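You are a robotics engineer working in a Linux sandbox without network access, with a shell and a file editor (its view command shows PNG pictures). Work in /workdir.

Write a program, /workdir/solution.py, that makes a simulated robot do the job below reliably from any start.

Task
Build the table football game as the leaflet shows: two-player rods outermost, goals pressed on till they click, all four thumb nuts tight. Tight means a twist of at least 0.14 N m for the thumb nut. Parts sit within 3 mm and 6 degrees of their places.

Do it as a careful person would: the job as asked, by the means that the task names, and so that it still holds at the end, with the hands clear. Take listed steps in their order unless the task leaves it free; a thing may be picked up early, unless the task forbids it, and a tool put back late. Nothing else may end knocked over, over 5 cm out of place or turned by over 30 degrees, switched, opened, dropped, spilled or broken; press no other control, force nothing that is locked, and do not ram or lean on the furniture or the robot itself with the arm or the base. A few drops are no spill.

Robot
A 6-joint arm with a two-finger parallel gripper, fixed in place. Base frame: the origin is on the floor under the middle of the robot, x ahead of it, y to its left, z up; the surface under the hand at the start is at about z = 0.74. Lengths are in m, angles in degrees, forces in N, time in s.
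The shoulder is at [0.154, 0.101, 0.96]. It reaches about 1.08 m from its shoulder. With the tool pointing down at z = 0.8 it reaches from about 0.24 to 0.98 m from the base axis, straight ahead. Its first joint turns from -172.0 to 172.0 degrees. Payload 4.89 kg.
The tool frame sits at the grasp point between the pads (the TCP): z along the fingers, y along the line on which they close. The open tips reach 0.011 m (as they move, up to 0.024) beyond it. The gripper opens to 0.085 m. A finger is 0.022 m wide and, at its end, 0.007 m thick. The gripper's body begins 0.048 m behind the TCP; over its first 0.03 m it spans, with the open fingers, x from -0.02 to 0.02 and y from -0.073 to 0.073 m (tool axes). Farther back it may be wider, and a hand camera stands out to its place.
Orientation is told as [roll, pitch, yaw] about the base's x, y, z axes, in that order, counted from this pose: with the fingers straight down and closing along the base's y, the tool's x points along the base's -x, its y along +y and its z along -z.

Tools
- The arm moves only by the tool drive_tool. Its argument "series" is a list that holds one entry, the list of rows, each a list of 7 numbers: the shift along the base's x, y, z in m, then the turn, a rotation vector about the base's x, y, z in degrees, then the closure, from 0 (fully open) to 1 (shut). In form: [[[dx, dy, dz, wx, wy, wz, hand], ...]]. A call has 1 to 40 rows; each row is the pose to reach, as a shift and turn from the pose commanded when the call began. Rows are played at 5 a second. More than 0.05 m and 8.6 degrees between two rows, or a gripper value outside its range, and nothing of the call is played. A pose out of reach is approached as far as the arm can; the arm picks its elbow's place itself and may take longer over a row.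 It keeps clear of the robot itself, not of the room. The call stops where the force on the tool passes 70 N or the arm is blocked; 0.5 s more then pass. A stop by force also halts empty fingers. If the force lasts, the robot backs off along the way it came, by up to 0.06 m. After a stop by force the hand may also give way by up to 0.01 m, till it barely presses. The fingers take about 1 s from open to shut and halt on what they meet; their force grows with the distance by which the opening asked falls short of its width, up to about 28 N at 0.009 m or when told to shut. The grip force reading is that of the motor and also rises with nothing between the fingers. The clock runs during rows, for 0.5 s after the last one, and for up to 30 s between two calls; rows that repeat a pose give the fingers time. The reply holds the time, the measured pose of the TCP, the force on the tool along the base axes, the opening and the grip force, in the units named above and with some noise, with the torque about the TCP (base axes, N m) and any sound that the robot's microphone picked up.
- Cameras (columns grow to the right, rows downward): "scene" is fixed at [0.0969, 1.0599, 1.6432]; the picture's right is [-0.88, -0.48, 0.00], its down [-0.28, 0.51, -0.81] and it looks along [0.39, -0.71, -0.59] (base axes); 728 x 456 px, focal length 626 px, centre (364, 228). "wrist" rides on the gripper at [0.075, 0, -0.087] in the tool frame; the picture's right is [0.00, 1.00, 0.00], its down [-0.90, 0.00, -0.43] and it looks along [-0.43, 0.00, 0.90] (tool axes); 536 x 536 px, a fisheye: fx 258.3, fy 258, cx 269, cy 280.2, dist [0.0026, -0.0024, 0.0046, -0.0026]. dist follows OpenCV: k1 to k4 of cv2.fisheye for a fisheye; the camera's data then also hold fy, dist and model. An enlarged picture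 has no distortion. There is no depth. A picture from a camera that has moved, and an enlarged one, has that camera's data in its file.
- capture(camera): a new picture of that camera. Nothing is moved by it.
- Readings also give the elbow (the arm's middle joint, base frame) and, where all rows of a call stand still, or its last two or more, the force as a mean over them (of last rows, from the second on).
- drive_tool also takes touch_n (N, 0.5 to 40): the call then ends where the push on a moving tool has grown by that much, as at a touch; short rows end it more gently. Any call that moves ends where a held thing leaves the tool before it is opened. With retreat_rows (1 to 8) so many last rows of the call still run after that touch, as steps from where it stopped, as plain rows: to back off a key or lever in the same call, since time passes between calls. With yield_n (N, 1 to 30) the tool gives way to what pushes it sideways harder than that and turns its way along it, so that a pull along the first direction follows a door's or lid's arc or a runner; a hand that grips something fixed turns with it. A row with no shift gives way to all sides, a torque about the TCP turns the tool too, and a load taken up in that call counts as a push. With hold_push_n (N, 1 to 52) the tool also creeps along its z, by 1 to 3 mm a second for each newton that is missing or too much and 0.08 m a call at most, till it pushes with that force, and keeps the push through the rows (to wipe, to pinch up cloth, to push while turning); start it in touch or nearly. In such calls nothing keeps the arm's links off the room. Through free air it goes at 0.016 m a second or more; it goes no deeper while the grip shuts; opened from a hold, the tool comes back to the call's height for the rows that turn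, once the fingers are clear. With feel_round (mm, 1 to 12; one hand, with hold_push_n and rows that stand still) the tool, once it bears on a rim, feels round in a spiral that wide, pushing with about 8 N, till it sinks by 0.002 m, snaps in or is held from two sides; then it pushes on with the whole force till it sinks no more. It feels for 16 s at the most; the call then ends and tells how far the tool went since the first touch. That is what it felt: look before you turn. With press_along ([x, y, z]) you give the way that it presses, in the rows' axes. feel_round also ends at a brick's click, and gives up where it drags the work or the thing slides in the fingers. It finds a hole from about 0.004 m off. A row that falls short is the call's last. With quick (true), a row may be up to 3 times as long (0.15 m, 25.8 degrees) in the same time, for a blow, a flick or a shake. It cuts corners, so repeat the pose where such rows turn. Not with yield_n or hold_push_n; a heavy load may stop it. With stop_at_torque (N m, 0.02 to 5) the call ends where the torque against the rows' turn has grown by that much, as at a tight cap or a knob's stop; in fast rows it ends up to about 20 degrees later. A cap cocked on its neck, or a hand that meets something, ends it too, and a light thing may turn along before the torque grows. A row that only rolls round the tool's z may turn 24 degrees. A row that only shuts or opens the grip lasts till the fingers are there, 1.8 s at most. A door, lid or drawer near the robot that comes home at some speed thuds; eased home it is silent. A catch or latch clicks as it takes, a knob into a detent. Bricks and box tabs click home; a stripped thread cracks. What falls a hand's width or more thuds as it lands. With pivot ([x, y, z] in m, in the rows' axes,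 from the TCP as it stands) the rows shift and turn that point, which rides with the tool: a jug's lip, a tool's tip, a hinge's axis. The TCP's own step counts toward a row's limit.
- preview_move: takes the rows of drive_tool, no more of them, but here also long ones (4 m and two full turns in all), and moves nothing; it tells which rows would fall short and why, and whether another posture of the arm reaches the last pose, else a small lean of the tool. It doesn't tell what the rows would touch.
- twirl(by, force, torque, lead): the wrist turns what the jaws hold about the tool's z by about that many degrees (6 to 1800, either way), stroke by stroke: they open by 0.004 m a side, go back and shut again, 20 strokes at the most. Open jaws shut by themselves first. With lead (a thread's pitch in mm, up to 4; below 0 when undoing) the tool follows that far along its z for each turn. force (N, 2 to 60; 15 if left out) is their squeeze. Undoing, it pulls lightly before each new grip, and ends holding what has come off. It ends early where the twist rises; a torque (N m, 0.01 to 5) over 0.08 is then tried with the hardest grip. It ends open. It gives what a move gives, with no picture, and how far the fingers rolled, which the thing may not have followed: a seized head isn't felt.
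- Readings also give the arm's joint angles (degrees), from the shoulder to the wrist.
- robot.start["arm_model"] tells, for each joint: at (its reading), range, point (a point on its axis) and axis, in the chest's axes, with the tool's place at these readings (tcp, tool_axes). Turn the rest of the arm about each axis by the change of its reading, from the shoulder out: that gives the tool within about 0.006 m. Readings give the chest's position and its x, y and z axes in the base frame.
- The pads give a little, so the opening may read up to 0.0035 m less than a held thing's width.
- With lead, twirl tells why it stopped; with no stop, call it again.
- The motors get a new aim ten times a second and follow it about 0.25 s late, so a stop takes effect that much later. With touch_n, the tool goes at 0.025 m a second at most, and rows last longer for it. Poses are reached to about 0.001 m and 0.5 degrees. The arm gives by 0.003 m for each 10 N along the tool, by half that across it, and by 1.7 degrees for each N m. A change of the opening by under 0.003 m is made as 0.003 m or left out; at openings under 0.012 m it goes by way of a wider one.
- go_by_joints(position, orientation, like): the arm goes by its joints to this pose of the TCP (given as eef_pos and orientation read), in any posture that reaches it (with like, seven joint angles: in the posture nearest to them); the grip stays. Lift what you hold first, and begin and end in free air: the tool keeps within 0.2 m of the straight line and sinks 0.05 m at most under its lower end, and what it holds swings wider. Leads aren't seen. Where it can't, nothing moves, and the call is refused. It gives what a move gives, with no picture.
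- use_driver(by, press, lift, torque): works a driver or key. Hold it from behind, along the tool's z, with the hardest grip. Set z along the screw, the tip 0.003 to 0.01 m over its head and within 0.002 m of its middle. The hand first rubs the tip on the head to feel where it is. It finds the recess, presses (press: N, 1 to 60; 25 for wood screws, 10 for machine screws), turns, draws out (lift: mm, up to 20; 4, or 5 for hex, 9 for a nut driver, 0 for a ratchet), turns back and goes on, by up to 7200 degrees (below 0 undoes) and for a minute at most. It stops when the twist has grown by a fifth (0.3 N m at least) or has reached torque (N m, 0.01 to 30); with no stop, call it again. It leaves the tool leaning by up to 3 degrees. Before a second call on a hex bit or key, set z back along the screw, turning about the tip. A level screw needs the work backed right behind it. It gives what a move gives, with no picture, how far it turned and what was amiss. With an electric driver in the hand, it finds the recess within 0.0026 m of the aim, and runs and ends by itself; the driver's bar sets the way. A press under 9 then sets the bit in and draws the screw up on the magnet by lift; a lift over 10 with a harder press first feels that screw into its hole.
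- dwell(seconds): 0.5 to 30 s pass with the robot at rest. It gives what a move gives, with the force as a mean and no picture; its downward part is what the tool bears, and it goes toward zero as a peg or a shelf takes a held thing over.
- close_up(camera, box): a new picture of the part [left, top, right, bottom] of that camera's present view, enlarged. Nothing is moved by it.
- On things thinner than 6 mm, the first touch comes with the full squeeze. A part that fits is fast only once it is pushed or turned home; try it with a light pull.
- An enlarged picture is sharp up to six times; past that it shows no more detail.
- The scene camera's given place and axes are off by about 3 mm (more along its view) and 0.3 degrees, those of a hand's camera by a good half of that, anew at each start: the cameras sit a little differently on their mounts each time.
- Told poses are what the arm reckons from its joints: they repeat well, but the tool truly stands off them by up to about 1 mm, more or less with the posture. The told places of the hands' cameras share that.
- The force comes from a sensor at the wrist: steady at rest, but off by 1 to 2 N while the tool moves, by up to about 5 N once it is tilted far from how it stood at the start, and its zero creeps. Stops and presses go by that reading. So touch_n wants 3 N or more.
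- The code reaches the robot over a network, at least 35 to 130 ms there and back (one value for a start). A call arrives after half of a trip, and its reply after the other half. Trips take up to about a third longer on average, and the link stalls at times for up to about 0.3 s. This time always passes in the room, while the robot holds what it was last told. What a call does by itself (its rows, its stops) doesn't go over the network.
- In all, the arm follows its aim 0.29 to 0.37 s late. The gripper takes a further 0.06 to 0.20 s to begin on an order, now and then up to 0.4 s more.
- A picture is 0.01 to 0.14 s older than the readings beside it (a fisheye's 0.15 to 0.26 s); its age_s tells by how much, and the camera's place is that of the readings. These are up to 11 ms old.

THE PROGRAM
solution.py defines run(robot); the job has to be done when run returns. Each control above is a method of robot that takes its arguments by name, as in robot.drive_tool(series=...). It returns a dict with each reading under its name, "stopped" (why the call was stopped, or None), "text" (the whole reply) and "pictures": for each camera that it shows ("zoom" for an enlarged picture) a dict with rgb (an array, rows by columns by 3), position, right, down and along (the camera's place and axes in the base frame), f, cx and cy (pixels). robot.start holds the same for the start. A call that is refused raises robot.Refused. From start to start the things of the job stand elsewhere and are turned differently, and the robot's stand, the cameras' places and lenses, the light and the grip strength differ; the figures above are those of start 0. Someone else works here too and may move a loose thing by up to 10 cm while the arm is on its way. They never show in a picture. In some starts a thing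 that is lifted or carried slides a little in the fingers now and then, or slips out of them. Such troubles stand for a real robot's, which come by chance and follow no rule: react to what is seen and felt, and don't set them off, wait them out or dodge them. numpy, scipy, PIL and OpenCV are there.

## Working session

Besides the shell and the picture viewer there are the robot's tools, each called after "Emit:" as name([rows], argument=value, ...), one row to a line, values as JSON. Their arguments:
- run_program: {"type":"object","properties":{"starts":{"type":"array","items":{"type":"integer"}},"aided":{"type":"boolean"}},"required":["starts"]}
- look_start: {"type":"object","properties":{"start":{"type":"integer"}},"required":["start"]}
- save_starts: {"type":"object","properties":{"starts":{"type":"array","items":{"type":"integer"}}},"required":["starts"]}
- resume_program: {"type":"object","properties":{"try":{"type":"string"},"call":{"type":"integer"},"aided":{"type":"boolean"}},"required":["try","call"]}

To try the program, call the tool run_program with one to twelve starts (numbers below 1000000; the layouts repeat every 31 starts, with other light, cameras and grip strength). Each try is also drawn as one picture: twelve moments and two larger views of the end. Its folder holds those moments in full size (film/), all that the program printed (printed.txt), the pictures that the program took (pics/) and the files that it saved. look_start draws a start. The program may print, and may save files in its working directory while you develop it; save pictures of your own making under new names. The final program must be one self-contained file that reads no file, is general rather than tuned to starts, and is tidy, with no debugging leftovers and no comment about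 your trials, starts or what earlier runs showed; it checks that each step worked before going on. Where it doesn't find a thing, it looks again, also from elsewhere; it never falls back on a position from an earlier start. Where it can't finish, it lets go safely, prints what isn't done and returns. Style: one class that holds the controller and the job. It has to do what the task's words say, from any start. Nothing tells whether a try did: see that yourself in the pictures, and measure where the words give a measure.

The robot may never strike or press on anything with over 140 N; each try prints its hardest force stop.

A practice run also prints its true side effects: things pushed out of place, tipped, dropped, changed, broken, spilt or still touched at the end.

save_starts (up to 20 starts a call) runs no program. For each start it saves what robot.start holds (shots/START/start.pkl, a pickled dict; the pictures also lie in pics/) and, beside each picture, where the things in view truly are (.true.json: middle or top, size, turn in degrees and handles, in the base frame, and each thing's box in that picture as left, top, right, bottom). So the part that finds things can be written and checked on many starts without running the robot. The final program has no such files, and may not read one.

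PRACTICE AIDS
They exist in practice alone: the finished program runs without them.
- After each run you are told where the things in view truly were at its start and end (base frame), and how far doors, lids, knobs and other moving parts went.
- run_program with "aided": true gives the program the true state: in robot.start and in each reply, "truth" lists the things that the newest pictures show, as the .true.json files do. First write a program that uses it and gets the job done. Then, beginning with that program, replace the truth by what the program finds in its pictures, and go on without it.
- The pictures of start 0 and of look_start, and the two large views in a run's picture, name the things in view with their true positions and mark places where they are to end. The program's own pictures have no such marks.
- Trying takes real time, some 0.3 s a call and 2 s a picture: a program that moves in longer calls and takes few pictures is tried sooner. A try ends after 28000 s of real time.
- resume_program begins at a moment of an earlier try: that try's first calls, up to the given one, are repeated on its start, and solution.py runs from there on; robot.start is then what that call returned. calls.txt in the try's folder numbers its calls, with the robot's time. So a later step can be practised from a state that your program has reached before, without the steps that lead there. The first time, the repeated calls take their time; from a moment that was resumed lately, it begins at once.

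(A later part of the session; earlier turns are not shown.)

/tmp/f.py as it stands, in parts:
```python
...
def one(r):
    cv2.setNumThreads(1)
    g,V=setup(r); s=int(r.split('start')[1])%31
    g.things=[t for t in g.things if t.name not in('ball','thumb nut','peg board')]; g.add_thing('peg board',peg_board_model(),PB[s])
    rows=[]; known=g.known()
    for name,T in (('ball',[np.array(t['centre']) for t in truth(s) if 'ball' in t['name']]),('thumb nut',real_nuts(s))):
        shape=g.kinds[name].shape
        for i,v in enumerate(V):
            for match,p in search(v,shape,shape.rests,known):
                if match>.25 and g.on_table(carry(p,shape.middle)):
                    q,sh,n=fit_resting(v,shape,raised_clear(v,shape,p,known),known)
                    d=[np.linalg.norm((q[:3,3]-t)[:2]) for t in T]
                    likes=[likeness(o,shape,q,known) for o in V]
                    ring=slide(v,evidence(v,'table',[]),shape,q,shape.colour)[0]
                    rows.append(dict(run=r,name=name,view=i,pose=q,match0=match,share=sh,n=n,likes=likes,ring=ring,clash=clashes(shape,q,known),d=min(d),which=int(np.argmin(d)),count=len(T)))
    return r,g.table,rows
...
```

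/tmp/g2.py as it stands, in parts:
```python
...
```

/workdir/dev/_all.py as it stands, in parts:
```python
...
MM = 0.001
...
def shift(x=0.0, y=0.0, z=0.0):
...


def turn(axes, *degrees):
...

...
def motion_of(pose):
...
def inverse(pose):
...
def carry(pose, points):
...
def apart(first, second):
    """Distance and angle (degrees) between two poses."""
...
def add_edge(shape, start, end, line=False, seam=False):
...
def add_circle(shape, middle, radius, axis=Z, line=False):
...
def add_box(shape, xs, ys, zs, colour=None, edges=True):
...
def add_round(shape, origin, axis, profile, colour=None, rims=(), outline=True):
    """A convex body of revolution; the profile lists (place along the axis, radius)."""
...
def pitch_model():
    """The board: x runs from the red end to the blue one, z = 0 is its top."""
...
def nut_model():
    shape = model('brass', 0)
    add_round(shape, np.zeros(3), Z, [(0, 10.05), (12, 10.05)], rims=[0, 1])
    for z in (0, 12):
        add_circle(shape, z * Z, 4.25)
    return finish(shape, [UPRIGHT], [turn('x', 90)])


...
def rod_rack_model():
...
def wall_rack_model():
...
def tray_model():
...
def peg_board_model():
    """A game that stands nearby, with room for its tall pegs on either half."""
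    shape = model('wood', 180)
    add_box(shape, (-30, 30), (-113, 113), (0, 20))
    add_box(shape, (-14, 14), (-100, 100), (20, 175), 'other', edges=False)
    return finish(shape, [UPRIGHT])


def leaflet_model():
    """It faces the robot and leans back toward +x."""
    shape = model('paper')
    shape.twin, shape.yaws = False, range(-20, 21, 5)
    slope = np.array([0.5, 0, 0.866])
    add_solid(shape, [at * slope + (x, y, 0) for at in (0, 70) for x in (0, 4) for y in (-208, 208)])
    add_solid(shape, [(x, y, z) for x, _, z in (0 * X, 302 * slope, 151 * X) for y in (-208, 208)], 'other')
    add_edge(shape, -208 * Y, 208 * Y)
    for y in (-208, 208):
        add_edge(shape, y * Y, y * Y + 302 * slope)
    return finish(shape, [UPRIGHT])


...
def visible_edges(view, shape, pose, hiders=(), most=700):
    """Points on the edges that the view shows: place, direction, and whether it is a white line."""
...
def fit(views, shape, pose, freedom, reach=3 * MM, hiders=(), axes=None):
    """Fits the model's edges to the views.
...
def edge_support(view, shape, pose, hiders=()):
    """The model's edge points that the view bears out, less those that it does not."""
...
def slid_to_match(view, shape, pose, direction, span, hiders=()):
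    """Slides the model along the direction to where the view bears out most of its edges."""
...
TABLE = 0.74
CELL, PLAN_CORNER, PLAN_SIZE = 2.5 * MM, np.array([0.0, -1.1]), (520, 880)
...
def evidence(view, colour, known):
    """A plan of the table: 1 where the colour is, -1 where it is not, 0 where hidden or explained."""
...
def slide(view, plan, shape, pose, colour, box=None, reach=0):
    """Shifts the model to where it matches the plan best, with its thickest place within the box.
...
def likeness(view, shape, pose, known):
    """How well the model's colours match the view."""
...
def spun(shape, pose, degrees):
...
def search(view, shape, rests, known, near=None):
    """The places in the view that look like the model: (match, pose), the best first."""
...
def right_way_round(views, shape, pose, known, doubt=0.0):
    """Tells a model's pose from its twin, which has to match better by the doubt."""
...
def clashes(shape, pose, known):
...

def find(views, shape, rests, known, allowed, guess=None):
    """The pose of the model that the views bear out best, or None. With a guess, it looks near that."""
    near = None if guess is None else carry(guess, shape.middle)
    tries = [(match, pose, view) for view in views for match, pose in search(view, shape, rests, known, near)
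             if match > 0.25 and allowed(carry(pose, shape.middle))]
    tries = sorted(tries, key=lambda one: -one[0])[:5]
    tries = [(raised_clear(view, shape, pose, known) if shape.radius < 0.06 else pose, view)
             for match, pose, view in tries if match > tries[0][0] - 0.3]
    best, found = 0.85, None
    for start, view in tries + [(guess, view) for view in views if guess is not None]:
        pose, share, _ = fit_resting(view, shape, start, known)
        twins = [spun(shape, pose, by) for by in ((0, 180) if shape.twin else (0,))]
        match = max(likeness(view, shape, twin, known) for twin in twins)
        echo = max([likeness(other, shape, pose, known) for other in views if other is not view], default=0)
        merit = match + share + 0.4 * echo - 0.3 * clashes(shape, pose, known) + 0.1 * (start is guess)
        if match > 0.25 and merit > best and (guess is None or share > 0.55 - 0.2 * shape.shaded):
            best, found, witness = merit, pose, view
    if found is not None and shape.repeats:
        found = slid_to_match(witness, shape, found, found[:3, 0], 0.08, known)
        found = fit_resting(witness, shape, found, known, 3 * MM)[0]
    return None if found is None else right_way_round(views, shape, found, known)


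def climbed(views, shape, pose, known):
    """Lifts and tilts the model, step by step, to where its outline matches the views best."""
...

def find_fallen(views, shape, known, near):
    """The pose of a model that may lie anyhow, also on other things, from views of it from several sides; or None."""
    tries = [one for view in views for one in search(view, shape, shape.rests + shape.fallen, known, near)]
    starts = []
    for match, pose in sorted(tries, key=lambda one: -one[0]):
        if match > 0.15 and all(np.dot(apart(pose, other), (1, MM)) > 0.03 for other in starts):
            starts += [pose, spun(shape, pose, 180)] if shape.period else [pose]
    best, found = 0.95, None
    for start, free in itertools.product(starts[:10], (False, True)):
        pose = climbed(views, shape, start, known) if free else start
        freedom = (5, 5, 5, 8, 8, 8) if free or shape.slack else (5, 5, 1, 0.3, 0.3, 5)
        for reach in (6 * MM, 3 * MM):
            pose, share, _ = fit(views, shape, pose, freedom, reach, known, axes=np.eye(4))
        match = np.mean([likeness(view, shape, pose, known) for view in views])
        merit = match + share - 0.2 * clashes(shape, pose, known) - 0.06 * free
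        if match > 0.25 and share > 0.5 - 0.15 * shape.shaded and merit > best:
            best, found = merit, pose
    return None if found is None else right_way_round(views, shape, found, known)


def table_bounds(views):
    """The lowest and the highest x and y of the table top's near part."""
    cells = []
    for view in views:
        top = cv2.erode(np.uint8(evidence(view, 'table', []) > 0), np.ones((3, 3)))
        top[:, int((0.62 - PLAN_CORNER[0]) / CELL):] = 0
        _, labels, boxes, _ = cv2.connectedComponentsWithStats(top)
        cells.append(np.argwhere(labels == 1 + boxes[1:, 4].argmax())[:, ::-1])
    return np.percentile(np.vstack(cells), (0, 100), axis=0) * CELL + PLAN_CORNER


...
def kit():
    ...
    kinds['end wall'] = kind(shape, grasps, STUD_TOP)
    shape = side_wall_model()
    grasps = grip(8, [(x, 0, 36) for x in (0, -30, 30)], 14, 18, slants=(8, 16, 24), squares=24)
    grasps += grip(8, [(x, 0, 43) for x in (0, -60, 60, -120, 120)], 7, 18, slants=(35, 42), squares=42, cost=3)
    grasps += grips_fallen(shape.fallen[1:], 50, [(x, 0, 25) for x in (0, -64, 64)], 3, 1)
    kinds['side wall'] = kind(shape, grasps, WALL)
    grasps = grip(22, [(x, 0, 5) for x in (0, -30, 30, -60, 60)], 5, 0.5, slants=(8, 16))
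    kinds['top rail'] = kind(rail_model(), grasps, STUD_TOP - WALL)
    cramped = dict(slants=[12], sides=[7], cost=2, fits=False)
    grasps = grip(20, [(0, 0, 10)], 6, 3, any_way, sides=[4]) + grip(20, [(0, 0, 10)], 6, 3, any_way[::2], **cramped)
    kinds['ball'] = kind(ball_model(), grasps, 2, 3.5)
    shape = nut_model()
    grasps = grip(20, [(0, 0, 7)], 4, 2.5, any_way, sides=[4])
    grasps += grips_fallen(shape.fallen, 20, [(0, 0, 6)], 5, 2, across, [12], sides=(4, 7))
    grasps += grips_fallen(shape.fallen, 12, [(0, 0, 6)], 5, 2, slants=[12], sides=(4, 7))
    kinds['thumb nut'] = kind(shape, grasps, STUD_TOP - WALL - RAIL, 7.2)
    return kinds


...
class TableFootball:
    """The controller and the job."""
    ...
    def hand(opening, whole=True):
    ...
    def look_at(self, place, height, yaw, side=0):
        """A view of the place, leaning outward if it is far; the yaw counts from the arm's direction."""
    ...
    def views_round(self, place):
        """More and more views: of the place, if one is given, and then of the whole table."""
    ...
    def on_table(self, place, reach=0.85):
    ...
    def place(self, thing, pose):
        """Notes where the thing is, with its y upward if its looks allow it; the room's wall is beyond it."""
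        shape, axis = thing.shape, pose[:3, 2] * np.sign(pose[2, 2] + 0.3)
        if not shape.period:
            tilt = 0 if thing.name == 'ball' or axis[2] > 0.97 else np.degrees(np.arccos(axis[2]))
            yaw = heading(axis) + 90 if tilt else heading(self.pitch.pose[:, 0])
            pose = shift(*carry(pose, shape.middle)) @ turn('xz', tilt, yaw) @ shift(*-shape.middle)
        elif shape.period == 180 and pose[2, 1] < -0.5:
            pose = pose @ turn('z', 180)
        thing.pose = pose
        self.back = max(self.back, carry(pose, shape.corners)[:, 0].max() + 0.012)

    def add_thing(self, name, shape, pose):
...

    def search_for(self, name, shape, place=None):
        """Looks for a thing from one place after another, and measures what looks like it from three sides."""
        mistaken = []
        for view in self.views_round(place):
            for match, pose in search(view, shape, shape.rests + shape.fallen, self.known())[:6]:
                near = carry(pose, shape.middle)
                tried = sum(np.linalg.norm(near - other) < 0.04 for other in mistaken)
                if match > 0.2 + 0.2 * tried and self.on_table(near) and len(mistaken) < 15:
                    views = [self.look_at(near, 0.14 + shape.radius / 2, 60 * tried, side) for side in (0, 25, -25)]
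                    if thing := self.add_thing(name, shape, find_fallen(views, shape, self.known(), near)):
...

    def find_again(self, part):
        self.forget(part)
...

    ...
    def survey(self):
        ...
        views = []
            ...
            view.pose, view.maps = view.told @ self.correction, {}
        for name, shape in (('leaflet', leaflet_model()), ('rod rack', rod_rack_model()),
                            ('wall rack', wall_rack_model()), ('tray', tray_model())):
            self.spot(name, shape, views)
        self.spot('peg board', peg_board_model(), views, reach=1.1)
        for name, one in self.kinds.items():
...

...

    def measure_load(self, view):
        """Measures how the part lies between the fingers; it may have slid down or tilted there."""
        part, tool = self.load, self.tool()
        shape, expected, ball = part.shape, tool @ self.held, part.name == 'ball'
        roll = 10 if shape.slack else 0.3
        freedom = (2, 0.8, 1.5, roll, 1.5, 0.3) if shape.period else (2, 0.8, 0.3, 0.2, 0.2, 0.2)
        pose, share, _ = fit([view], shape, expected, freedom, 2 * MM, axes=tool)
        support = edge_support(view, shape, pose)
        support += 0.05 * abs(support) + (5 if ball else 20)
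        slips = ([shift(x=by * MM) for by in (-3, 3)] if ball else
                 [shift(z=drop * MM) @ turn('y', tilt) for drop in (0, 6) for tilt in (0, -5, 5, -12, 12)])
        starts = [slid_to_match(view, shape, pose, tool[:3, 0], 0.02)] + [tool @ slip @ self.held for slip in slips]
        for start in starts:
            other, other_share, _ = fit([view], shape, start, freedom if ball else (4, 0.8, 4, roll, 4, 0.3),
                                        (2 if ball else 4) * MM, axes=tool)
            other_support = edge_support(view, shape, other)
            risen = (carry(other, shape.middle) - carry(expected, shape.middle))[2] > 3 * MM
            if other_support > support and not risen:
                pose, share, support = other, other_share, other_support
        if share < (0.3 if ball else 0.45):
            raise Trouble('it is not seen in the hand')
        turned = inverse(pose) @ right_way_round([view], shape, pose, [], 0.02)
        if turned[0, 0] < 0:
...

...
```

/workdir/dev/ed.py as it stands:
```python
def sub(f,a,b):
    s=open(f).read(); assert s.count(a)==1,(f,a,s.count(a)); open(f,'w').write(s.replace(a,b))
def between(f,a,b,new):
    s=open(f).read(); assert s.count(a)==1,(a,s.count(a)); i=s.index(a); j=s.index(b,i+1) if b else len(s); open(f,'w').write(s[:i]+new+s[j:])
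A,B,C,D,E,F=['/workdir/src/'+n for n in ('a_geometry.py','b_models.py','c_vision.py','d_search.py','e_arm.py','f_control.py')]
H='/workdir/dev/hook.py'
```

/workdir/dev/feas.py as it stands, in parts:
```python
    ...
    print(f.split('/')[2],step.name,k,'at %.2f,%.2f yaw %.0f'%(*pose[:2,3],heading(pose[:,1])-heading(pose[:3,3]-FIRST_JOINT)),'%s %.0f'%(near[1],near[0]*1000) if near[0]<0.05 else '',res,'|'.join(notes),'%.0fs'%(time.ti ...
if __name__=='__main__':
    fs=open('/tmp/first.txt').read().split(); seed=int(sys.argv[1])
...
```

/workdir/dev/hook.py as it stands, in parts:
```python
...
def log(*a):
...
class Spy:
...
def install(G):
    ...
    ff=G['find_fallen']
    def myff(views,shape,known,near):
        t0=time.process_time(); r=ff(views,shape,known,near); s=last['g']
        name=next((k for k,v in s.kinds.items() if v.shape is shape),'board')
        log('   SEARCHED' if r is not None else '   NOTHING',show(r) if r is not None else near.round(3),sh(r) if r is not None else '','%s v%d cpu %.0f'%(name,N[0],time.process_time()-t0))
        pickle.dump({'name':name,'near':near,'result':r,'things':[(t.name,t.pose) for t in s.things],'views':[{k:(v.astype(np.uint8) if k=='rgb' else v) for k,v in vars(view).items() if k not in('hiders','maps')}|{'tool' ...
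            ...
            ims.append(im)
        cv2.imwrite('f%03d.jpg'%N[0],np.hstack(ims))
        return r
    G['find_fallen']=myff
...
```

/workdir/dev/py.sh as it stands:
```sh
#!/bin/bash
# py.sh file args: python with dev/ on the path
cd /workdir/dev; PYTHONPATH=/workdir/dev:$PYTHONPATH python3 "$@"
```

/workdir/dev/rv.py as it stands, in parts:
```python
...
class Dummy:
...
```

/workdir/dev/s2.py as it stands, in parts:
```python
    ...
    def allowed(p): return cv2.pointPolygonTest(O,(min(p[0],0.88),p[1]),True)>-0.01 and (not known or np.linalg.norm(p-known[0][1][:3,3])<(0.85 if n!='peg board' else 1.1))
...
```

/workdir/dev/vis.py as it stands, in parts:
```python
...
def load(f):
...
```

View /workdir/dev/m.png

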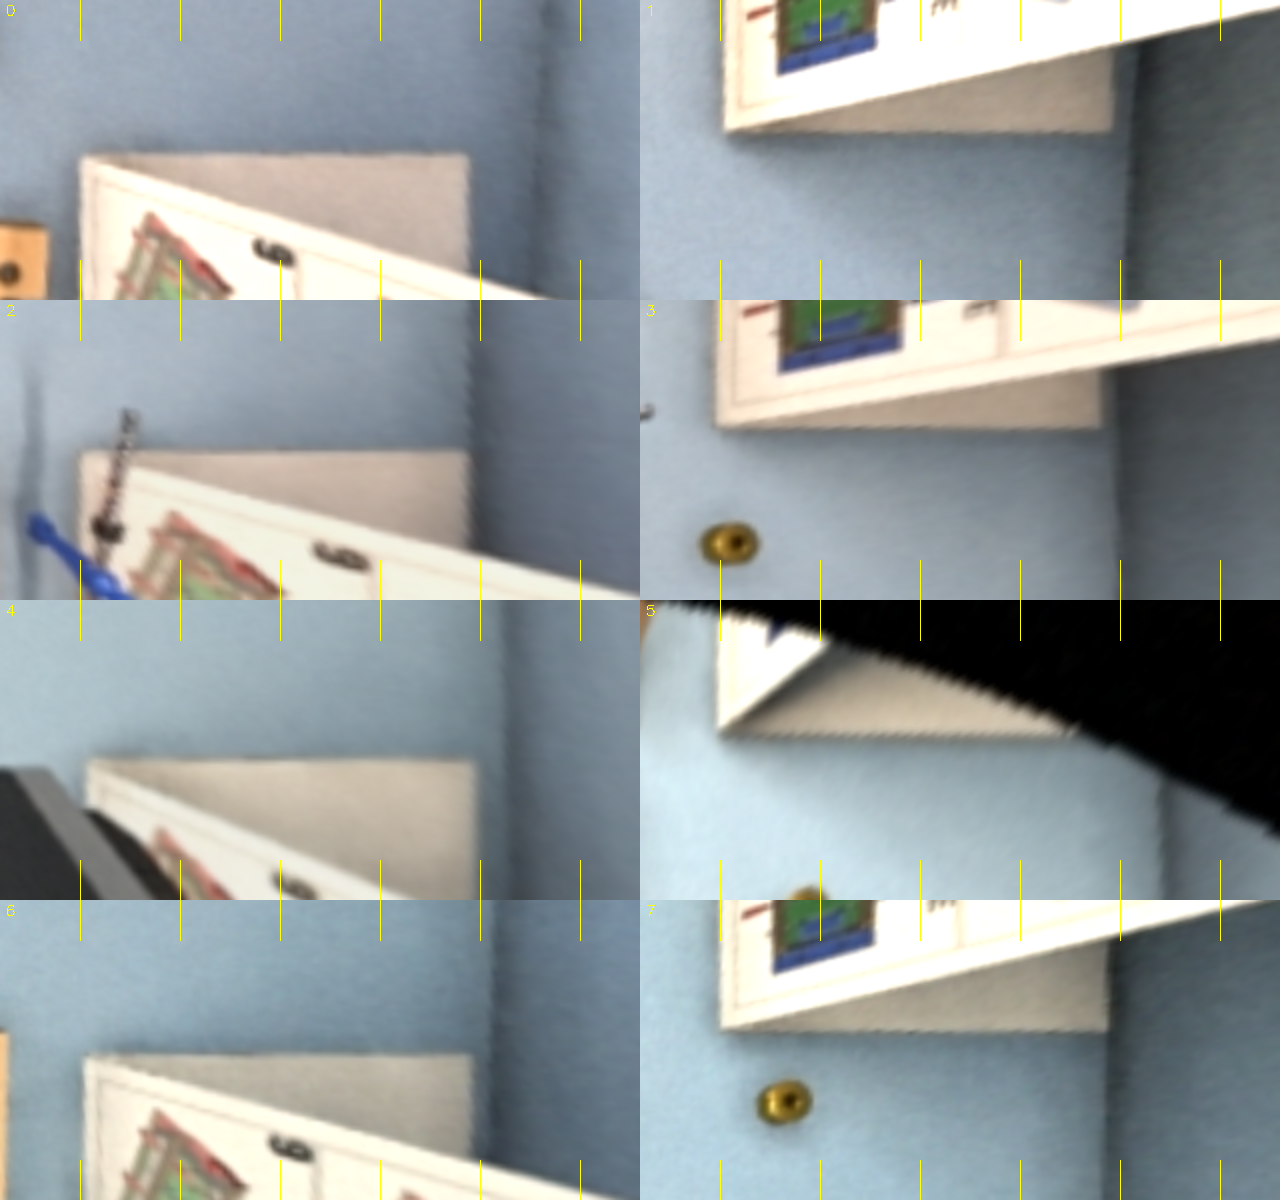

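```bash
cd /workdir && cat > /tmp/e.py <<'EOF'
from ed import *
sub(B,"""    add_edge(shape, -208 * Y, 208 * Y)
""","""    add_box(shape, (0, 196), (-208, 208), (0, 1), 'other', edges=False)
    add_edge(shape, -208 * Y, 208 * Y)
""")
sub(B,'''"""It faces the robot and leans back toward +x."""''','''"""It faces the robot and leans back toward +x, over its flat foot."""''')
sub(B,"""    add_box(shape, (-14, 14), (-100, 100), (20, 175), 'other', edges=False)
""","""    add_box(shape, (-29, 29), (-112, 112), (1, 19), 'other', edges=False)
    add_box(shape, (-14, 14), (-100, 100), (20, 175), 'other', edges=False)
""")
sub(B,"""    for z in (0, 12):
        add_circle(shape, z * Z, 4.25)
""","""    add_round(shape, np.zeros(3), Z, [(1, 8), (11, 8)], colour='other', outline=False)
    for z in (0, 12):
        add_circle(shape, z * Z, 4.25)
""")
s=open(E).read()
i=s.index("    cramped = dict("); j=s.index("    shape = nut_model()"); k=s.index("    return kinds")
open(E,'w').write(s[:i]+s[j:k]+s[i:j]+s[k:])
sub(F,"""        self.back = max(self.back, carry(pose, shape.corners)[:, 0].max() + 0.012)
""","""        spare = -0.03 if thing.name == 'leaflet' else 0.012
        self.back = max(self.back, carry(pose, shape.corners)[:, 0].max() + spare)
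""")
EOF
dev/py.sh /tmp/e.py; sed -i 's/for name,T in ((.ball.,\(.*\)),(.thumb nut.,real_nuts(s))):/for name,T in (("thumb nut",real_nuts(s)),("ball",\1)):/; s/^        shape=g.kinds\[name\].shape/        shape=g.kinds[name].shape; known=g.known()+[(g.kinds["thumb nut"].shape,shift(*p)) for p in real_nuts(s) if name=="ball"]/' /tmp/f.py; OMP_NUM_THREADS=1 OPENBLAS_NUM_THREADS=1 dev/py.sh /tmp/f.py >/dev/null; python3 /tmp/g2.py | cut -c1-230
```

```text
ball 0 1 0.4 1 [(-0.17, 'start14', (0.54, -0.72)), (0.07, 'start19', (0.73, 0.63)), (0.12, 'start14', (0.53, -0.73)), (0.16, 'start36', (0.77, 0.5)), (0.19, 'start69', (0.78, 0.26))]
ball 0.5 1 0.4 1 [(-0.11, 'start14', (0.54, -0.72)), (0.24, 'start69', (0.78, 0.26)), (0.26, 'start36', (0.77, 0.5)), (0.3, 'start37', (0.66, 0.38)), (0.33, 'start40', (0.84, 0.31))]
ball 1 1 0.4 1 [(-0.05, 'start14', (0.54, -0.72)), (0.28, 'start37', (0.66, 0.38)), (0.3, 'start69', (0.78, 0.26)), (0.36, 'start36', (0.77, 0.5)), (0.36, 'start68', (0.76, 0.68))]
ball 0.5 0.5 0.4 1 [(-0.08, 'start14', (0.54, -0.72)), (0.21, 'start37', (0.47, -0.26)), (0.22, 'start19', (0.63, -0.36)), (0.22, 'start36', (0.77, 0.5)), (0.24, 'start69', (0.78, 0.26))]
ball 1 0.5 0.4 1 [(-0.02, 'start14', (0.54, -0.72)), (0.17, 'start37', (0.47, -0.26)), (0.29, 'start68', (0.76, 0.68)), (0.3, 'start69', (0.78, 0.26)), (0.32, 'start36', (0.77, 0.5))]
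ball 0.5 0.5 0.8 1 [(-0.08, 'start14', (0.54, -0.72)), (0.14, 'start36', (0.77, 0.5)), (0.21, 'start37', (0.47, -0.26)), (0.22, 'start19', (0.63, -0.36)), (0.25, 'start69', (0.78, 0.26))]
ball 1 0.5 0.8 1 [(-0.02, 'start14', (0.54, -0.72)), (0.17, 'start37', (0.47, -0.26)), (0.25, 'start36', (0.77, 0.5)), (0.3, 'start31', (0.75, 0.57)), (0.31, 'start69', (0.78, 0.26))]
ball 0.7 1 0.8 1 [(-0.08, 'start14', (0.54, -0.72)), (0.23, 'start36', (0.77, 0.5)), (0.29, 'start69', (0.78, 0.26)), (0.35, 'start37', (0.66, 0.38)), (0.42, 'start40', (0.84, 0.31))]
thumb nut 0 1 0.4 0 [(0.47, 'start11', (0.76, 0.6)), (0.47, 'start40', (0.81, 0.63)), (0.47, 'start9', (0.81, 0.64)), (0.48, 'start9', (0.8, 0.64)), (0.51, 'start9', (0.81, 0.64))]
thumb nut 0.5 1 0.4 0 [(0.79, 'start11', (0.76, 0.6)), (0.84, 'start11', (0.81, 0.59)), (0.86, 'start11', (0.79, 0.53)), (0.88, 'start14', (0.75, 0.66)), (0.88, 'start65', (0.75, 0.56))]
thumb nut 1 1 0.4 0 [(1.1, 'start11', (0.79, 0.53)), (1.1, 'start45', (0.77, 0.63)), (1.12, 'start11', (0.76, 0.6)), (1.12, 'start33', (0.85, 0.63)), (1.12, 'start65', (0.75, 0.56))]
thumb nut 0.5 0.5 0.4 0 [(0.67, 'start11', (0.81, 0.59)), (0.69, 'start11', (0.81, 0.59)), (0.71, 'start11', (0.76, 0.6)), (0.72, 'start34', (0.77, 0.59)), (0.73, 'start11', (0.81, 0.59))]
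thumb nut 1 0.5 0.4 0 [(0.95, 'start11', (0.81, 0.59)), (0.98, 'start34', (0.77, 0.59)), (0.99, 'start11', (0.81, 0.59)), (1.01, 'start33', (0.85, 0.63)), (1.01, 'start49', (0.86, 0.63))]
thumb nut 0.5 0.5 0.8 0 [(0.63, 'start65', (0.71, 0.6)), (0.65, 'start34', (0.77, 0.59)), (0.7, 'start3', (0.71, 0.6)), (0.71, 'start11', (0.81, 0.59)), (0.72, 'start14', (0.51, -0.73))]
thumb nut 1 0.5 0.8 0 [(0.91, 'start34', (0.77, 0.59)), (0.94, 'start65', (0.71, 0.6)), (1.01, 'start11', (0.81, 0.59)), (1.01, 'start11', (0.81, 0.59)), (1.03, 'start33', (0.85, 0.63))]
thumb nut 0.7 1 0.8 0 [(0.92, 'start65', (0.71, 0.6)), (0.93, 'start34', (0.77, 0.59)), (0.99, 'start11', (0.76, 0.6)), (0.99, 'start17', (0.78, 0.68)), (1.0, 'start3', (0.71, 0.6))]
```

```bash
cd /workdir && cat > /tmp/k.py <<'EOF'
from bench import *
g=TableFootball(Dummy()); P={'board':pitch_model(),'leaflet':leaflet_model(),'rod rack':rod_rack_model(),'wall rack':wall_rack_model(),'tray':tray_model(),'peg board':peg_board_model()}
sh=lambda n:P.get(n) or g.kinds[n].shape
rows=[]
for f in sorted(glob.glob('/workdir/runs/*/fall*.pkl')):
    d=pickle.load(open(f,'rb'))
    if d['result'] is None: continue
    if 'start64' in f and int(f[-7:-4])>130: continue
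    V=[]
    for x in d['views']:
        t=x.pop('tool'); v=Record(**x,maps={},hiders=[(g.hand(.085,False),t)]); v.rgb=np.float32(v.rgb); V.append(v)
    known=[(sh(n),p) for n,p in d['things']]; s=sh(d['name'])
    p,share,_=fit(V,s,d['result'],(1,1,1,1,1,1),3*MM,known); m=np.mean([likeness(v,s,p,known) for v in V])
    ring=np.mean([-slide(v,evidence(v,'table',[]),s,p,s.colour)[0] for v in V])
    rows.append((d['name'].split()[-1],round(m+share,2),'%s %s m%.2f s%.2f r%.2f%s'%(f[14:-4].replace('_start',' ').replace('/fall','/'),(p[:3,3]*1000).round().astype(int),m,share,ring,' clash'*clashes(s,p,known))))
import itertools
for k,grp in itertools.groupby(sorted(rows),key=lambda r:r[0]):
    grp=list(grp); print(k,len(grp),'merits',[float(r[1]) for r in grp])
    for r in grp:
        if r[1]<1.25 and '025 64' not in r[2]: print('    ',*r[1:])
print([r[1:] for r in sorted(rows) if '025 64' in r[2]][-3:])
EOF
dev/py.sh /tmp/k.py
```

```text
ball 21 merits [0.96, 0.98, 0.99, 1.02, 1.09, 1.1, 1.12, 1.14, 1.15, 1.17, 1.26, 1.27, 1.31, 1.31, 1.32, 1.32, 1.35, 1.48, 1.52, 1.58, 1.7]
     0.96 020 9/317 [686 838 738] m0.42 s0.54 r0.71
     0.98 020 9/718 [689 846 734] m0.41 s0.57 r0.73
     0.99 020 9/143 [689 836 736] m0.35 s0.65 r0.67
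     1.02 020 9/132 [691 846 728] m0.44 s0.58 r0.66
     1.09 020 9/947 [689 846 728] m0.43 s0.65 r0.80
     1.1 020 9/545 [687 846 729] m0.48 s0.62 r0.67
     1.12 025 69/113 [581 725 737] m0.20 s0.92 r0.43
     1.14 024 41/111 [632 601 740] m0.62 s0.52 r0.74
     1.15 025 69/133 [720 375 740] m0.51 s0.64 r0.68
     1.17 024 41/129 [632 602 739] m0.63 s0.54 r0.76
bar 7 merits [1.13, 1.48, 1.5, 1.58, 1.62, 1.64, 1.69]
     1.13 025 69/095 [ 667 -377  804] m0.38 s0.75 r0.51
goal 6 merits [1.27, 1.44, 1.63, 1.77, 1.81, 1.81]
nut 53 merits [1.04, 1.11, 1.15, 1.16, 1.17, 1.23, 1.25, 1.26, 1.27, 1.29, 1.32, 1.34, 1.38, 1.41, 1.41, 1.41, 1.41, 1.42, 1.42, 1.42, 1.44, 1.44, 1.45, 1.45, 1.46, 1.46, 1.46, 1.46, 1.47, 1.47, 1.47, 1.48, 1.49, 1.49, 1.52, 1.53, 1.55, 1.56, 1.56, 1.58, 1.58, 1.59, 1.6, 1.6, 1.61, 1.61, 1.64, 1.64, 1.65, 1.66, 1.66, 1.67, 1.68]
     1.23 023 32/012 [ 875 -188  748] m0.48 s0.74 r0.87
rail 4 merits [1.64, 1.65, 1.71, 1.76]
rod 14 merits [1.41, 1.42, 1.47, 1.47, 1.52, 1.53, 1.54, 1.55, 1.55, 1.58, 1.59, 1.63, 1.73, 1.74]
wall 13 merits [1.5, 1.55, 1.59, 1.62, 1.63, 1.63, 1.68, 1.7, 1.72, 1.73, 1.76, 1.78, 1.81]
[(np.float64(1.29), '025 64/083 [806 708 739] m0.51 s0.78 r0.32'), (np.float64(1.32), '025 64/127 [696 680 766] m0.82 s0.50 r0.00'), (np.float64(1.34), '025 64/101 [697 681 766] m0.82 s0.52 r0.00')]
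```

```bash
cd /workdir && cat > /tmp/e.py <<'EOF'
from ed import *
sub(D,"int((0.62 - PLAN_CORNER[0]) / CELL)","int((0.48 - PLAN_CORNER[0]) / CELL)")
sub(D,'''def find(views, shape, rests''','''def standing_out(view, shape, pose):
    """What it adds to a small round thing's merit, or takes from it, how much bare table is round it."""
    bare = -slide(view, evidence(view, 'table', []), shape, pose, shape.colour)[0]
    return 0 if shape.period else 0.5 * (bare - 0.7)


def find(views, shape, rests''')
sub(D,"""    best, found = 0.85, None
    for start, view in tries""","""    best, found = 0, None
    for start, view in tries""")
sub(D,"""        if match > 0.25 and merit > best and (guess is None or share > 0.55 - 0.2 * shape.shaded):
            best, found, witness = merit, pose, view
""","""        if match > 0.25 and merit > 0.85 and (guess is None or share > 0.55 - 0.2 * shape.shaded):
            merit += standing_out(view, shape, pose)
            if merit > best:
                best, found, witness = merit, pose, view
""")
sub(D,"""    tries = sorted(tries, key=lambda one: -one[0])[:5]
""","""    tries = sorted(tries, key=lambda one: -one[0])[:5 if shape.period else 8]
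""")
between(D,"def find_fallen(","def table_bounds",'''def find_fallen(views, shape, known, near, allowed):
    """Finds a model that may lie anyhow, also on other things, in views of it from several sides.

    Returns the merit and the pose, or 0 and None.
    """
    tries = [one for view in views for one in search(view, shape, shape.rests + shape.fallen, known, near)]
    starts = []
    for match, pose in sorted(tries, key=lambda one: -one[0]):
        new = all(np.dot(apart(pose, other), (1, MM)) > 0.03 for other in starts)
        if match > 0.15 and new and allowed(carry(pose, shape.middle)):
            starts += [pose, spun(shape, pose, 180)] if shape.period else [pose]
    best, found = 0, None
    for start, free in itertools.product(starts[:10], (False, True)):
        pose = climbed(views, shape, start, known) if free else start
        freedom = (5, 5, 5, 8, 8, 8) if free or shape.slack else (5, 5, 1, 0.3, 0.3, 5)
        for reach in (6 * MM, 3 * MM):
            pose, share, _ = fit(views, shape, pose, freedom, reach, known, axes=np.eye(4))
        match = np.mean([likeness(view, shape, pose, known) for view in views])
        sunk = carry(pose, shape.corners)[:, 2].min() < TABLE - 5 * MM
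        merit = match + share - 0.2 * (sunk or clashes(shape, pose, known)) - 0.06 * free
        if match > 0.25 and share > 0.5 - 0.15 * shape.shaded and merit > 0.95:
            merit += np.mean([standing_out(view, shape, pose) for view in views])
            if merit > best:
                best, found = merit, pose
    return best, None if found is None else right_way_round(views, shape, found, known)


''')
between(F,"    def search_for(","    def find_again",'''    def candidates(self, shape, place):
        """More and more places that look like the model, each with the number of times that it came up before."""
        earlier = []
        for view in self.views_round(place):
            most = len(earlier) + 2
            for match, pose in search(view, shape, shape.rests + shape.fallen, self.known()):
                near = carry(pose, shape.middle)
                tried = sum(np.linalg.norm(near - other) < 0.04 for other in earlier)
                if match > 0.2 + 0.2 * tried and self.on_table(near) and len(earlier) < most:
                    earlier.append(near)
                    yield near, tried

    def search_for(self, name, shape, place=None):
        """Looks for a thing, and measures what looks like it from three sides.

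        A doubtful find is taken only if nothing better turns up on the whole table.
        """
        best, found = 0, None
        for near, tried in self.candidates(shape, place):
            views = [self.look_at(near, 0.14 + shape.radius / 2, 60 * tried, side) for side in (0, 25, -25)]
            merit, pose = find_fallen(views, shape, self.known(), near, self.on_table)
            if merit > best:
                best, found = merit, pose
            if best > 1.25 - 0.12 * shape.shaded:
                break
        if found is None:
            raise (Failure if place is None else Trouble)(f'the {name} is not to be seen')
        return self.add_thing(name, shape, found)

''')
between(F,"    def measure_load(","        if share < (0.3 if ball else 0.45):",'''    def measure_load(self, view):
        """Measures how the part lies between the fingers; it may have slid down or tilted there."""
        def fitted(start, freedom, reach):
            pose, share, _ = fit([view], shape, start, freedom, reach, axes=tool)
            return edge_support(view, shape, pose), share, pose

        part, tool = self.load, self.tool()
        shape, expected, ball = part.shape, tool @ self.held, part.name == 'ball'
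        roll = 10 if shape.slack else 0.3
        freedom = (2, 0.8, 1.5, roll, 1.5, 0.3) if shape.period else (2, 0.8, 0.3, 0.2, 0.2, 0.2)
        support, share, pose = max((fitted(tool @ shift(y=by * MM) @ self.held, freedom, 2 * MM)
                                    for by in (0, -1.2, 1.2)), key=lambda one: one[0])
        support += 0.05 * abs(support) + (5 if ball else 20)
        slips = ([shift(x=by * MM) for by in (-3, 3)] if ball else
                 [shift(z=drop * MM) @ turn('y', tilt) for drop in (0, 6) for tilt in (0, -5, 5, -12, 12)])
        starts = [slid_to_match(view, shape, pose, tool[:3, 0], 0.02)] + [tool @ slip @ self.held for slip in slips]
        for start in starts:
            other = fitted(start, freedom, 2 * MM) if ball else fitted(start, (4, 0.8, 4, roll, 4, 0.3), 4 * MM)
            risen = (carry(other[2], shape.middle) - carry(expected, shape.middle))[2] > 3 * MM
            if other[0] > support and not risen and (ball or other[1] > 0.65):
                support, share, pose = other
''')
sub(H,"""    def myff(views,shape,known,near):
        t0=time.process_time(); r=ff(views,shape,known,near); s=last['g']""","""    def myff(views,shape,known,near,allowed):
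        t0=time.process_time(); merit,r=ff(views,shape,known,near,allowed); s=last['g']""")
sub(H,"'%s v%d cpu %.0f'%(name,N[0],","'merit %.2f %s v%d cpu %.0f'%(merit,name,N[0],")
sub(H,"""np.hstack(ims))
        return r""","""np.hstack(ims))
        return merit,r""")
EOF
dev/py.sh /tmp/e.py
cat > dev/inhand.py <<'EOF'
"""Replays measure_load on all saved in-hand views."""
from rv import *
import multiprocessing as mp
g=TableFootball(Dummy())
def one(f):
    cv2.setNumThreads(1)
    d=pickle.load(open(f,'rb'))
    if len(sys.argv)>2 and not any(a in d['name'] for a in sys.argv[2:]): return
    v=Record(**d['view'],maps={},hiders=[(g.hand(d['width'],False),d['tool'])]); v.rgb=np.float32(v.rgb)
    g.load=Record(name=d['name'],shape=g.kinds[d['name']].shape,pose=None); g.held=d['held']; g.tool=lambda:d['tool']; msg=''
    try: g.measure_load(v)
    except Trouble as t: msg=str(t)
    s=(g.held-d['held'])[:3,3]*1000; r=np.degrees(motion_of(g.held@inverse(d['held']))[3:])
    sup=edge_support(v,g.load.shape,d['tool']@g.held)/max(1,len(visible_edges(v,g.load.shape,d['tool']@g.held,most=5000)))
    return f[14:-4].replace('_start',' ').replace('/load','/'),d['name'],s,r,sup,msg
if __name__=='__main__':
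    with mp.Pool(2) as P: out=[o for o in P.map(one,sorted(glob.glob('/workdir/runs/%s*/load*.pkl'%sys.argv[1])),4) if o]
    pickle.dump(out,open('/tmp/inhand.pkl','wb'))
    for f,n,s,r,sup,msg in out:
        if msg or s[2]<-2.5 or abs(s[1])>1.5 or sup<0.1: print(f,n,s.round(1),r.round(1),'%.2f'%sup,msg[7:15])
    for k in sorted({o[1].split()[-1] for o in out}):
        a=np.array([[*o[2],*o[3],o[4]] for o in out if o[1].endswith(k)]); print(k,len(a),'med',np.median(a,0).round(1),'p90',np.percentile(np.abs(a),90,axis=0).round(1))
EOF
export OMP_NUM_THREADS=1 OPENBLAS_NUM_THREADS=1; time dev/py.sh inhand.py 02
```

```text
020 14/053 side wall [ 0.2 -0.4  6.8] [ 0.  -0.4  0.1] 0.85 slid in 
020 14/060 red goal [2.5 1.  7.2] [-0.   7.4  0.2] 0.81 slid in 
020 14/083 red three-player rod [-1.7  1.4 -2.9] [ 0.4  4.1 -0.1] 0.66 
020 16/051 red goal [ 0.5 -0.2  3.3] [-0.   4.   0.1] 0.72 slid in 
020 16/140 ball [-3.1  1.4 -0.1] [-0. -0.  0.] -0.06 
021 15/012 end wall [-0.1  0.6  5.1] [-0.1 -0.   0. ] 0.84 slid in 
021 19/024 side wall [-0.6 -0.3  6.1] [-0.  -0.3 -0.3] 0.88 slid in 
021 19/113 ball [-1.9  0.9 -0. ] [ 0.  0. -0.] -0.19 
021 31/028 side wall [-2.7  1.1  4.1] [0.1 0.7 0.2] 0.77 slid in 
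021 31/072 thumb nut [-0.  -0.7  0. ] [0. 0. 0.] 0.00 
021 33/030 red goal [-2.4 -0.4 -0. ] [ 0. -3. -0.] 0.60 slid in 
021 34/016 end wall [0.6 0.7 4.4] [ 0.2 -1.2 -0. ] 0.73 slid in 
021 34/046 blue goal [0. 0. 0.] [  -0.    0. -180.] 0.11 he other
021 34/047 blue goal [1.5 1.  2.2] [ 0.1  4.2 -0.1] 0.69 slid in 
024 43/028 red goal [0.1 0.7 4.2] [-0.   2.6  0.1] 0.72 slid in 
024 43/032 blue goal [0. 0. 0.] [ -31.3   -0.  -177.3] 0.16 he other
024 43/035 blue goal [0. 0. 0.] [  -0.    0. -180.] -0.03 he other
024 43/036 blue goal [1.5 0.2 2.9] [-0.1  3.8  0.1] 0.82 slid in 
024 47/058 thumb nut [ 0.8  0.7 -0.1] [ 0.  0. -0.] 0.08 
025 50/034 side wall [0.7 1.8 2.9] [-0.7 -0.1 -0. ] 0.85 
025 50/038 side wall [-2.7  1.7  1. ] [-0.9 -1.1  0. ] 0.83 
025 50/096 blue score bar [-4.1  0.2  0.2] [ 0.  -0.4  0. ] 0.56 slid in 
025 62/025 end wall [1.  0.1 5.4] [ 0.1  0.1 -0. ] 0.86 slid in 
025 66/024 side wall [-0.9  1.4 -0.7] [ 0.1 -3.1 -0.3] 0.65 slid in 
025 66/076 thumb nut [ 0.2 -0.5 -0.1] [ 0.  0. -0.] 0.04 
025 67/033 blue goal [-1.2  0.9  4.2] [0.1 1.9 0. ] 0.66 slid in 
025 68/020 side wall [0.6 0.5 4.9] [ 0.  0. -0.] 0.80 slid in 
025 68/025 side wall [0.2 0.3 6.2] [0.  0.2 0.1] 0.81 slid in 
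025 68/037 blue goal [0. 0. 0.] [  -0.    0. -180.] -0.48 he other
025 68/088 red score bar [ 0.3 -0.1  0.1] [0.  0.4 0.4] 0.02 
025 69/136 ball [-2.   0.3 -0.1] [ 0. -0.  0.] 0.10 
ball 65 med [-0.6 -0.1 -0.   0.  -0.   0.   0.5] p90 [1.9 1.1 0.2 0.  0.  0.  0.8]
bar 70 med [-0.5  0.2  0.5  0.1 -0.1 -0.   0.5] p90 [1.7 1.  1.3 0.2 0.7 0.3 0.6]
goal 83 med [-0.1  0.1  0.1  0.   0.3  0.   0.7] p90 [1.3 1.  1.8 0.2 2.1 0.2 0.8]
nut 129 med [ 0.1  0.4 -0.1  0.   0.  -0.   0.5] p90 [1.2 1.  0.3 0.  0.1 0.  0.8]
rail 71 med [-0.4  0.2  0.   0.   0.  -0.   0.8] p90 [1.4 1.  0.6 0.  0.4 0.2 0.9]
rod 144 med [ 0.1  0.3 -0.5  0.2 -0.2 -0.   0.6] p90 [1.4 1.  1.5 1.7 1.2 0.2 0.7]
wall 155 med [-0.2  0.1 -0.2  0.  -0.  -0.   0.8] p90 [1.3 1.  1.6 0.1 0.5 0.2 0.9]
real	5m37.037s
user	10m57.603s
sys	0m4.740s
```

```bash
cd /workdir && grep -A14 "view 24$" runs/025_start66/log.txt | grep -v capture | cut -c1-150; cat > /tmp/l.py <<'EOF'
from rv import *
import lib
g=TableFootball(Dummy()); fit0=lib.fit
for f in sys.argv[1:]:
    d=pickle.load(open('/workdir/runs/'+f+'.pkl','rb')); print(f)
    v=Record(**d['view'],maps={},hiders=[(g.hand(d['width'],False),d['tool'])]); v.rgb=np.float32(v.rgb)
    def myfit(views,shape,*a,**k):
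        r=fit0(views,shape,*a,**k); h=inverse(d['tool'])@r[0]
        print('   ',((h-d['held'])[:3,3]*1000).round(1),np.degrees(motion_of(h@inverse(d['held']))[3:]).round(1),'%.2f %d %.0f'%(r[1],r[2],edge_support(v,shape,r[0]))); return r
    lib.fit=myfit
    g.load=Record(name=d['name'],shape=g.kinds[d['name']].shape,pose=None); g.held=d['held']; g.tool=lambda:d['tool']
    try: g.measure_load(v)
    except Trouble as t: print(t)
EOF
dev/py.sh /tmp/l.py 025_start66/load024 025_start68/load087
```

```text
  view 24
TROUBLE it has slid in the fingers
   held (-0.6 0.7 51.7 | -179.95 -0.50 -0.00) share 0.85 n 289 slid -0.9 0.7 5.6 | 0.1 -0.5 -0.0
> recover
#121 t249.3 drive 8  [575.5, 39.1, 911.1] [0.2, -0.1, -89.9] F [-0.6, -0.33, -0.75] T [0.08, -0.08, 0.0] w8.1 g29  
> do_step side wall
> fit_in 
#122 t251.3 drive 7 {'quick': True} [574.7, 39.3, 886.7] [0.1, 0.6, -89.9] F [-0.16, -0.22, -1.01] T [-0.03, -0.09, 0.03] w8.1 g28  
  view 25
   held (-0.3 1.0 51.9 | -179.93 -0.41 0.01) share 0.88 n 288 slid 0.3 0.3 0.2 | 0.0 0.1 0.0
> measure_board 
   board (664.5 40.4 759.9 | 0.03 0.07 -89.94) share 1.00 n 298
#124 t255.0 drive 10 {'touch_n': 7} [576.0, 40.5, 863.4] [0.1, 0.3, -89.9] F [-0.39, -0.28, 0.44] T [-0.14, -0.08, 0.02] w8.1 g29  
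> lower   
025_start66/load024
    [-1.   0.9  2. ] [ 0.1 -2.3 -0.1] 0.69 277 144
    [ 0.3  0.5 -0.7] [ 0.  1. -0.] 0.65 265 65
    [-0.9  1.4 -0.7] [ 0.1 -3.1 -0.3] 0.79 271 176
    [-1.   1.4 -0.9] [ 0.1 -3.4 -0.3] 0.79 272 171
    [-1.   1.3 -0.9] [ 0.1 -3.4 -0.3] 0.77 271 178
    [-3.2  0.9  1.1] [ 0.1 -4.2 -0.1] 0.74 287 170
    [-0.9  1.3 -0.9] [ 0.2 -3.3 -0.3] 0.77 271 178
    [-5.7  0.7  2.6] [ 0. -5.  0.] 0.71 277 138
    [1.4 0.9 3.9] [0.1 1.3 0.1] 0.71 272 165
    [1.2 0.9 4. ] [0.1 1.  0. ] 0.62 272 192
    [-0.9  0.7  5.6] [ 0.1 -0.5 -0. ] 0.85 289 204
    [1.3 0.9 4. ] [0.1 1.1 0.1] 0.65 272 178
    [-8.5  0.6  4.1] [ 0.  -7.1  0.1] 0.66 285 104
    [1.4 0.9 4. ] [0.1 1.3 0.1] 0.71 272 167
it has slid in the fingers
025_start68/load087
    [-1.3 -0.5  0.4] [ 0.1 -0.2 -0.3] 0.38 302 -84
    [-1.3 -1.4  0.4] [-0.1 -0.2  0.6] 0.40 311 -68
    [-1.4  1.5  0.5] [ 0.1 -0.2  0. ] 0.63 317 41
    [-1.5  1.5  0.7] [ 0.1 -0.3  0. ] 0.64 306 40
    [-1.4 -0.5  0.6] [ 0.1 -0.3 -0.4] 0.39 302 -83
    [-2.1  0.1 -1.2] [-0.1 -7.2  0.3] 0.37 304 -99
    [-1.3 -0.5  0.5] [ 0.1 -0.2 -0.3] 0.38 302 -84
    [-5.2 -0.2 -0.7] [  0.  -15.8   0. ] 0.39 295 -109
    [ 9.7  0.2 -6.3] [-0.1 13.7  0.5] 0.39 296 -80
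    [ 3.7  1.1 -1. ] [ 0.2  1.3 -0.4] 0.46 309 -62
    [-2.1  1.5  3.3] [ 0.1 -7.9  0.1] 0.50 302 -40
    [ 7.3  1.2 -0.7] [ 0.1  6.2 -0.3] 0.45 320 -51
    [-4.5  1.4  5.6] [  0.1 -10.6  -0.1] 0.51 306 -37
    [ 4.3 -0.6  7.7] [-0.  10.8 -0.4] 0.41 305 -86
    [-1.3  1.   0.5] [ -0.2  -0.1 179.3] 0.57 283 -24
    [-1.3  1.1  0.4] [ 0.2 -0.1 -0.8] 0.61 306 35
```

```bash
cd /workdir && cat > /tmp/e.py <<'EOF'
from ed import *
between(F,"    def measure_load(","        if share < (0.3 if ball else 0.45):",'''    def measure_load(self, view):
        """Measures how the part lies between the fingers; it may have slid down or tilted there."""
        def judged(start, freedom, reach):
            pose, share, _ = fit([view], shape, start, freedom, reach, axes=tool)
            moved = (carry(pose, shape.middle) - carry(expected, shape.middle)) / MM
            slip = np.linalg.norm(moved) + abs(np.degrees(motion_of(pose @ inverse(expected))[3:] @ tool[:3, 1]))
            likely = moved[2] < 3 and (ball or slip < 6 or share > 0.65)
            merit = edge_support(view, shape, pose) - min(slip, 8) * (1.5 if ball else 4)
            return Record(rank=(likely, merit), share=share, pose=pose)

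        part, tool = self.load, self.tool()
        shape, expected, ball = part.shape, tool @ self.held, part.name == 'ball'
        roll = 10 if shape.slack else 0.3
        freedom = (2, 0.8, 1.5, roll, 1.5, 0.3) if shape.period else (2, 0.8, 0.3, 0.2, 0.2, 0.2)
        fits = [judged(tool @ shift(y=by * MM) @ self.held, freedom, 2 * MM) for by in (0, -1.2, 1.2)]
        slips = ([shift(x=by * MM) for by in (-3, 3)] if ball else
                 [shift(z=drop * MM) @ turn('y', tilt) for drop in (0, 6) for tilt in (0, -5, 5, -12, 12)])
        starts = [tool @ slip @ self.held for slip in slips]
        starts.append(slid_to_match(view, shape, max(fits, key=lambda one: one.rank).pose, tool[:3, 0], 0.02))
        looser = (freedom, 2 * MM) if ball else ((4, 0.8, 4, roll, 4, 0.3), 4 * MM)
        best = max(fits + [judged(start, *looser) for start in starts], key=lambda one: one.rank)
        pose = best.pose
''')
sub(F,"        if share < (0.3 if ball else 0.45):","        if best.share < (0.3 if ball else 0.45):")
EOF
dev/py.sh /tmp/e.py; cat >> dev/inhand.py <<'EOF'
    print('-- differing from the log')
    for f,n,s,r,sup,msg in out:
        run,k=f.split('/'); t=open('/workdir/runs/%s/log.txt'%run.replace(' ','_start')).read()
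        m=re.search(r'  view %d\n(?:TROUBLE.*\n)?   held.*share ([\d.]+).*slid (.*)\|(.*)'%int(k),t)
        if m:
            o=np.array(m[2].split(),float); q=np.array(m[3].split(),float)
            if np.linalg.norm(o-s)>1.6 or abs(q[1]-r[1])>1.5 and 'other' not in msg: print(f,n,'old',o,q[1],m[1],'new',s.round(1),r[1].round(1),'%.2f'%sup)
EOF
sed -i 's/if msg or s\[2\]<-2.5 or abs(s\[1\])>1.5 or sup<0.1: print/if "not seen" in msg or sup<0.1: print/' dev/inhand.py
export OMP_NUM_THREADS=1 OPENBLAS_NUM_THREADS=1; time dev/py.sh inhand.py 02
```

```text
020 16/140 ball [-3.   1.4 -0.1] [-0. -0.  0.] -0.05 
021 19/113 ball [-2.6 -0.6 -0.1] [-0. -0.  0.] -0.05 
021 31/072 thumb nut [-0.  -0.7  0. ] [0. 0. 0.] 0.00 
024 43/035 blue goal [0. 0. 0.] [  -0.   -0. -180.] -0.03 he other
024 47/058 thumb nut [ 0.8  0.7 -0.1] [ 0.  0. -0.] 0.08 
025 66/076 thumb nut [ 0.2 -0.5 -0.1] [ 0.  0. -0.] 0.04 
025 68/037 blue goal [0. 0. 0.] [  -0.    0. -180.] -0.48 he other
025 68/088 red score bar [ 0.3 -0.1  0.1] [0.  0.4 0.4] 0.02 
025 69/136 ball [-2.   0.3 -0.1] [ 0. -0.  0.] 0.10 
ball 65 med [-0.6 -0.1 -0.   0.  -0.   0.   0.5] p90 [1.9 1.1 0.2 0.  0.  0.  0.8]
bar 70 med [-0.5  0.2  0.5  0.1 -0.  -0.   0.5] p90 [1.7 1.  1.4 0.2 0.8 0.3 0.6]
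goal 83 med [-0.   0.1  0.1  0.   0.3  0.   0.7] p90 [1.3 1.  1.8 0.2 1.8 0.2 0.8]
nut 129 med [ 0.1  0.4 -0.1 -0.  -0.  -0.   0.5] p90 [1.2 1.  0.3 0.1 0.1 0.  0.8]
rail 71 med [-0.4  0.2  0.   0.   0.  -0.   0.8] p90 [1.4 1.  0.7 0.  0.4 0.2 0.9]
rod 144 med [ 0.   0.3 -0.3  0.2 -0.  -0.   0.6] p90 [1.3 1.  1.8 1.9 1.3 0.2 0.7]
wall 155 med [-0.1  0.1 -0.1  0.  -0.  -0.   0.8] p90 [1.3 0.9 2.1 0.1 0.4 0.2 0.9]
-- differing from the log
020 11/042 side wall old [-1.5  0.9 -0.7] -0.7 0.80 new [-1.5  0.6  4.7] -1.5 0.71
020 14/091 blue three-player rod old [-0.  -0.4  0.2] 0.1 0.73 new [-0.5 -0.4  1.8] -1.1 0.41
020 14/095 blue two-player rod old [-1.7  1.3 -1.1] -0.4 0.77 new [-1.8  1.2  0.6] 0.6 0.48
021 19/036 blue goal old [-0.4  0.9  2.3] 2.3 0.90 new [-0.8  0.9  2.1] -0.8 0.71
024 37/028 red goal old [0.7 0.1 0.1] 1.0 0.88 new [ 0.5  0.1 -0.1] -0.7 0.82
024 41/024 side wall old [-1.6  0.   1.1] -2.7 0.62 new [-0.1 -0.1  3.6] -0.3 0.59
024 44/074 red score bar old [1.1 0.9 2.8] 0.5 0.79 new [0.2 0.9 4.6] -0.7 0.53
024 44/078 blue score bar old [-0.6 -0.5  0.1] -0.0 0.80 new [-0.7 -0.5  2. ] 0.8 0.57
024 46/031 blue goal old [-0.6  1.3 -0.1] -1.1 0.88 new [-0.5  1.3  0.3] 0.8 0.56
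025 45/046 blue three-player rod old [-0.5  0.4 -0.5] 0.8 0.83 new [-0.6  0.3  1.8] -1.4 0.50
025 45/078 blue score bar old [ 1.9 -0.3 -1.4] 0.1 0.66 new [ 1.  -0.   1.6] 0.6 0.34
025 64/026 side wall old [0.8 0.  0. ] 0.2 0.96 new [-1.5  0.   1.8] -0.8 0.86
025 66/043 blue three-player rod old [-0.9  0.3  1.3] -1.7 0.72 new [-1.4  0.3 -0.1] 0.8 0.49
025 67/033 blue goal old [-1.1  0.7  4. ] 1.9 0.90 new [-1.6  0.8  3.7] -1.8 0.73
025 68/030 red goal old [0.  0.3 0.1] -1.0 0.92 new [0.2 0.4 0.5] 1.3 0.83
025 68/087 red score bar old [-4.5  1.4  5.6] -10.6 0.51 new [-1.4  1.5  0.5] -0.2 0.13
025 68/088 red score bar old [-0.4 -0.2  1.3] -6.3 0.60 new [ 0.3 -0.1  0.1] 0.4 0.02
025 69/028 side wall old [-0.5  0.3 -0.5] -2.0 0.79 new [0.9 0.3 2. ] 0.0 0.80
real	5m23.011s
user	10m33.693s
sys	0m4.414s
```

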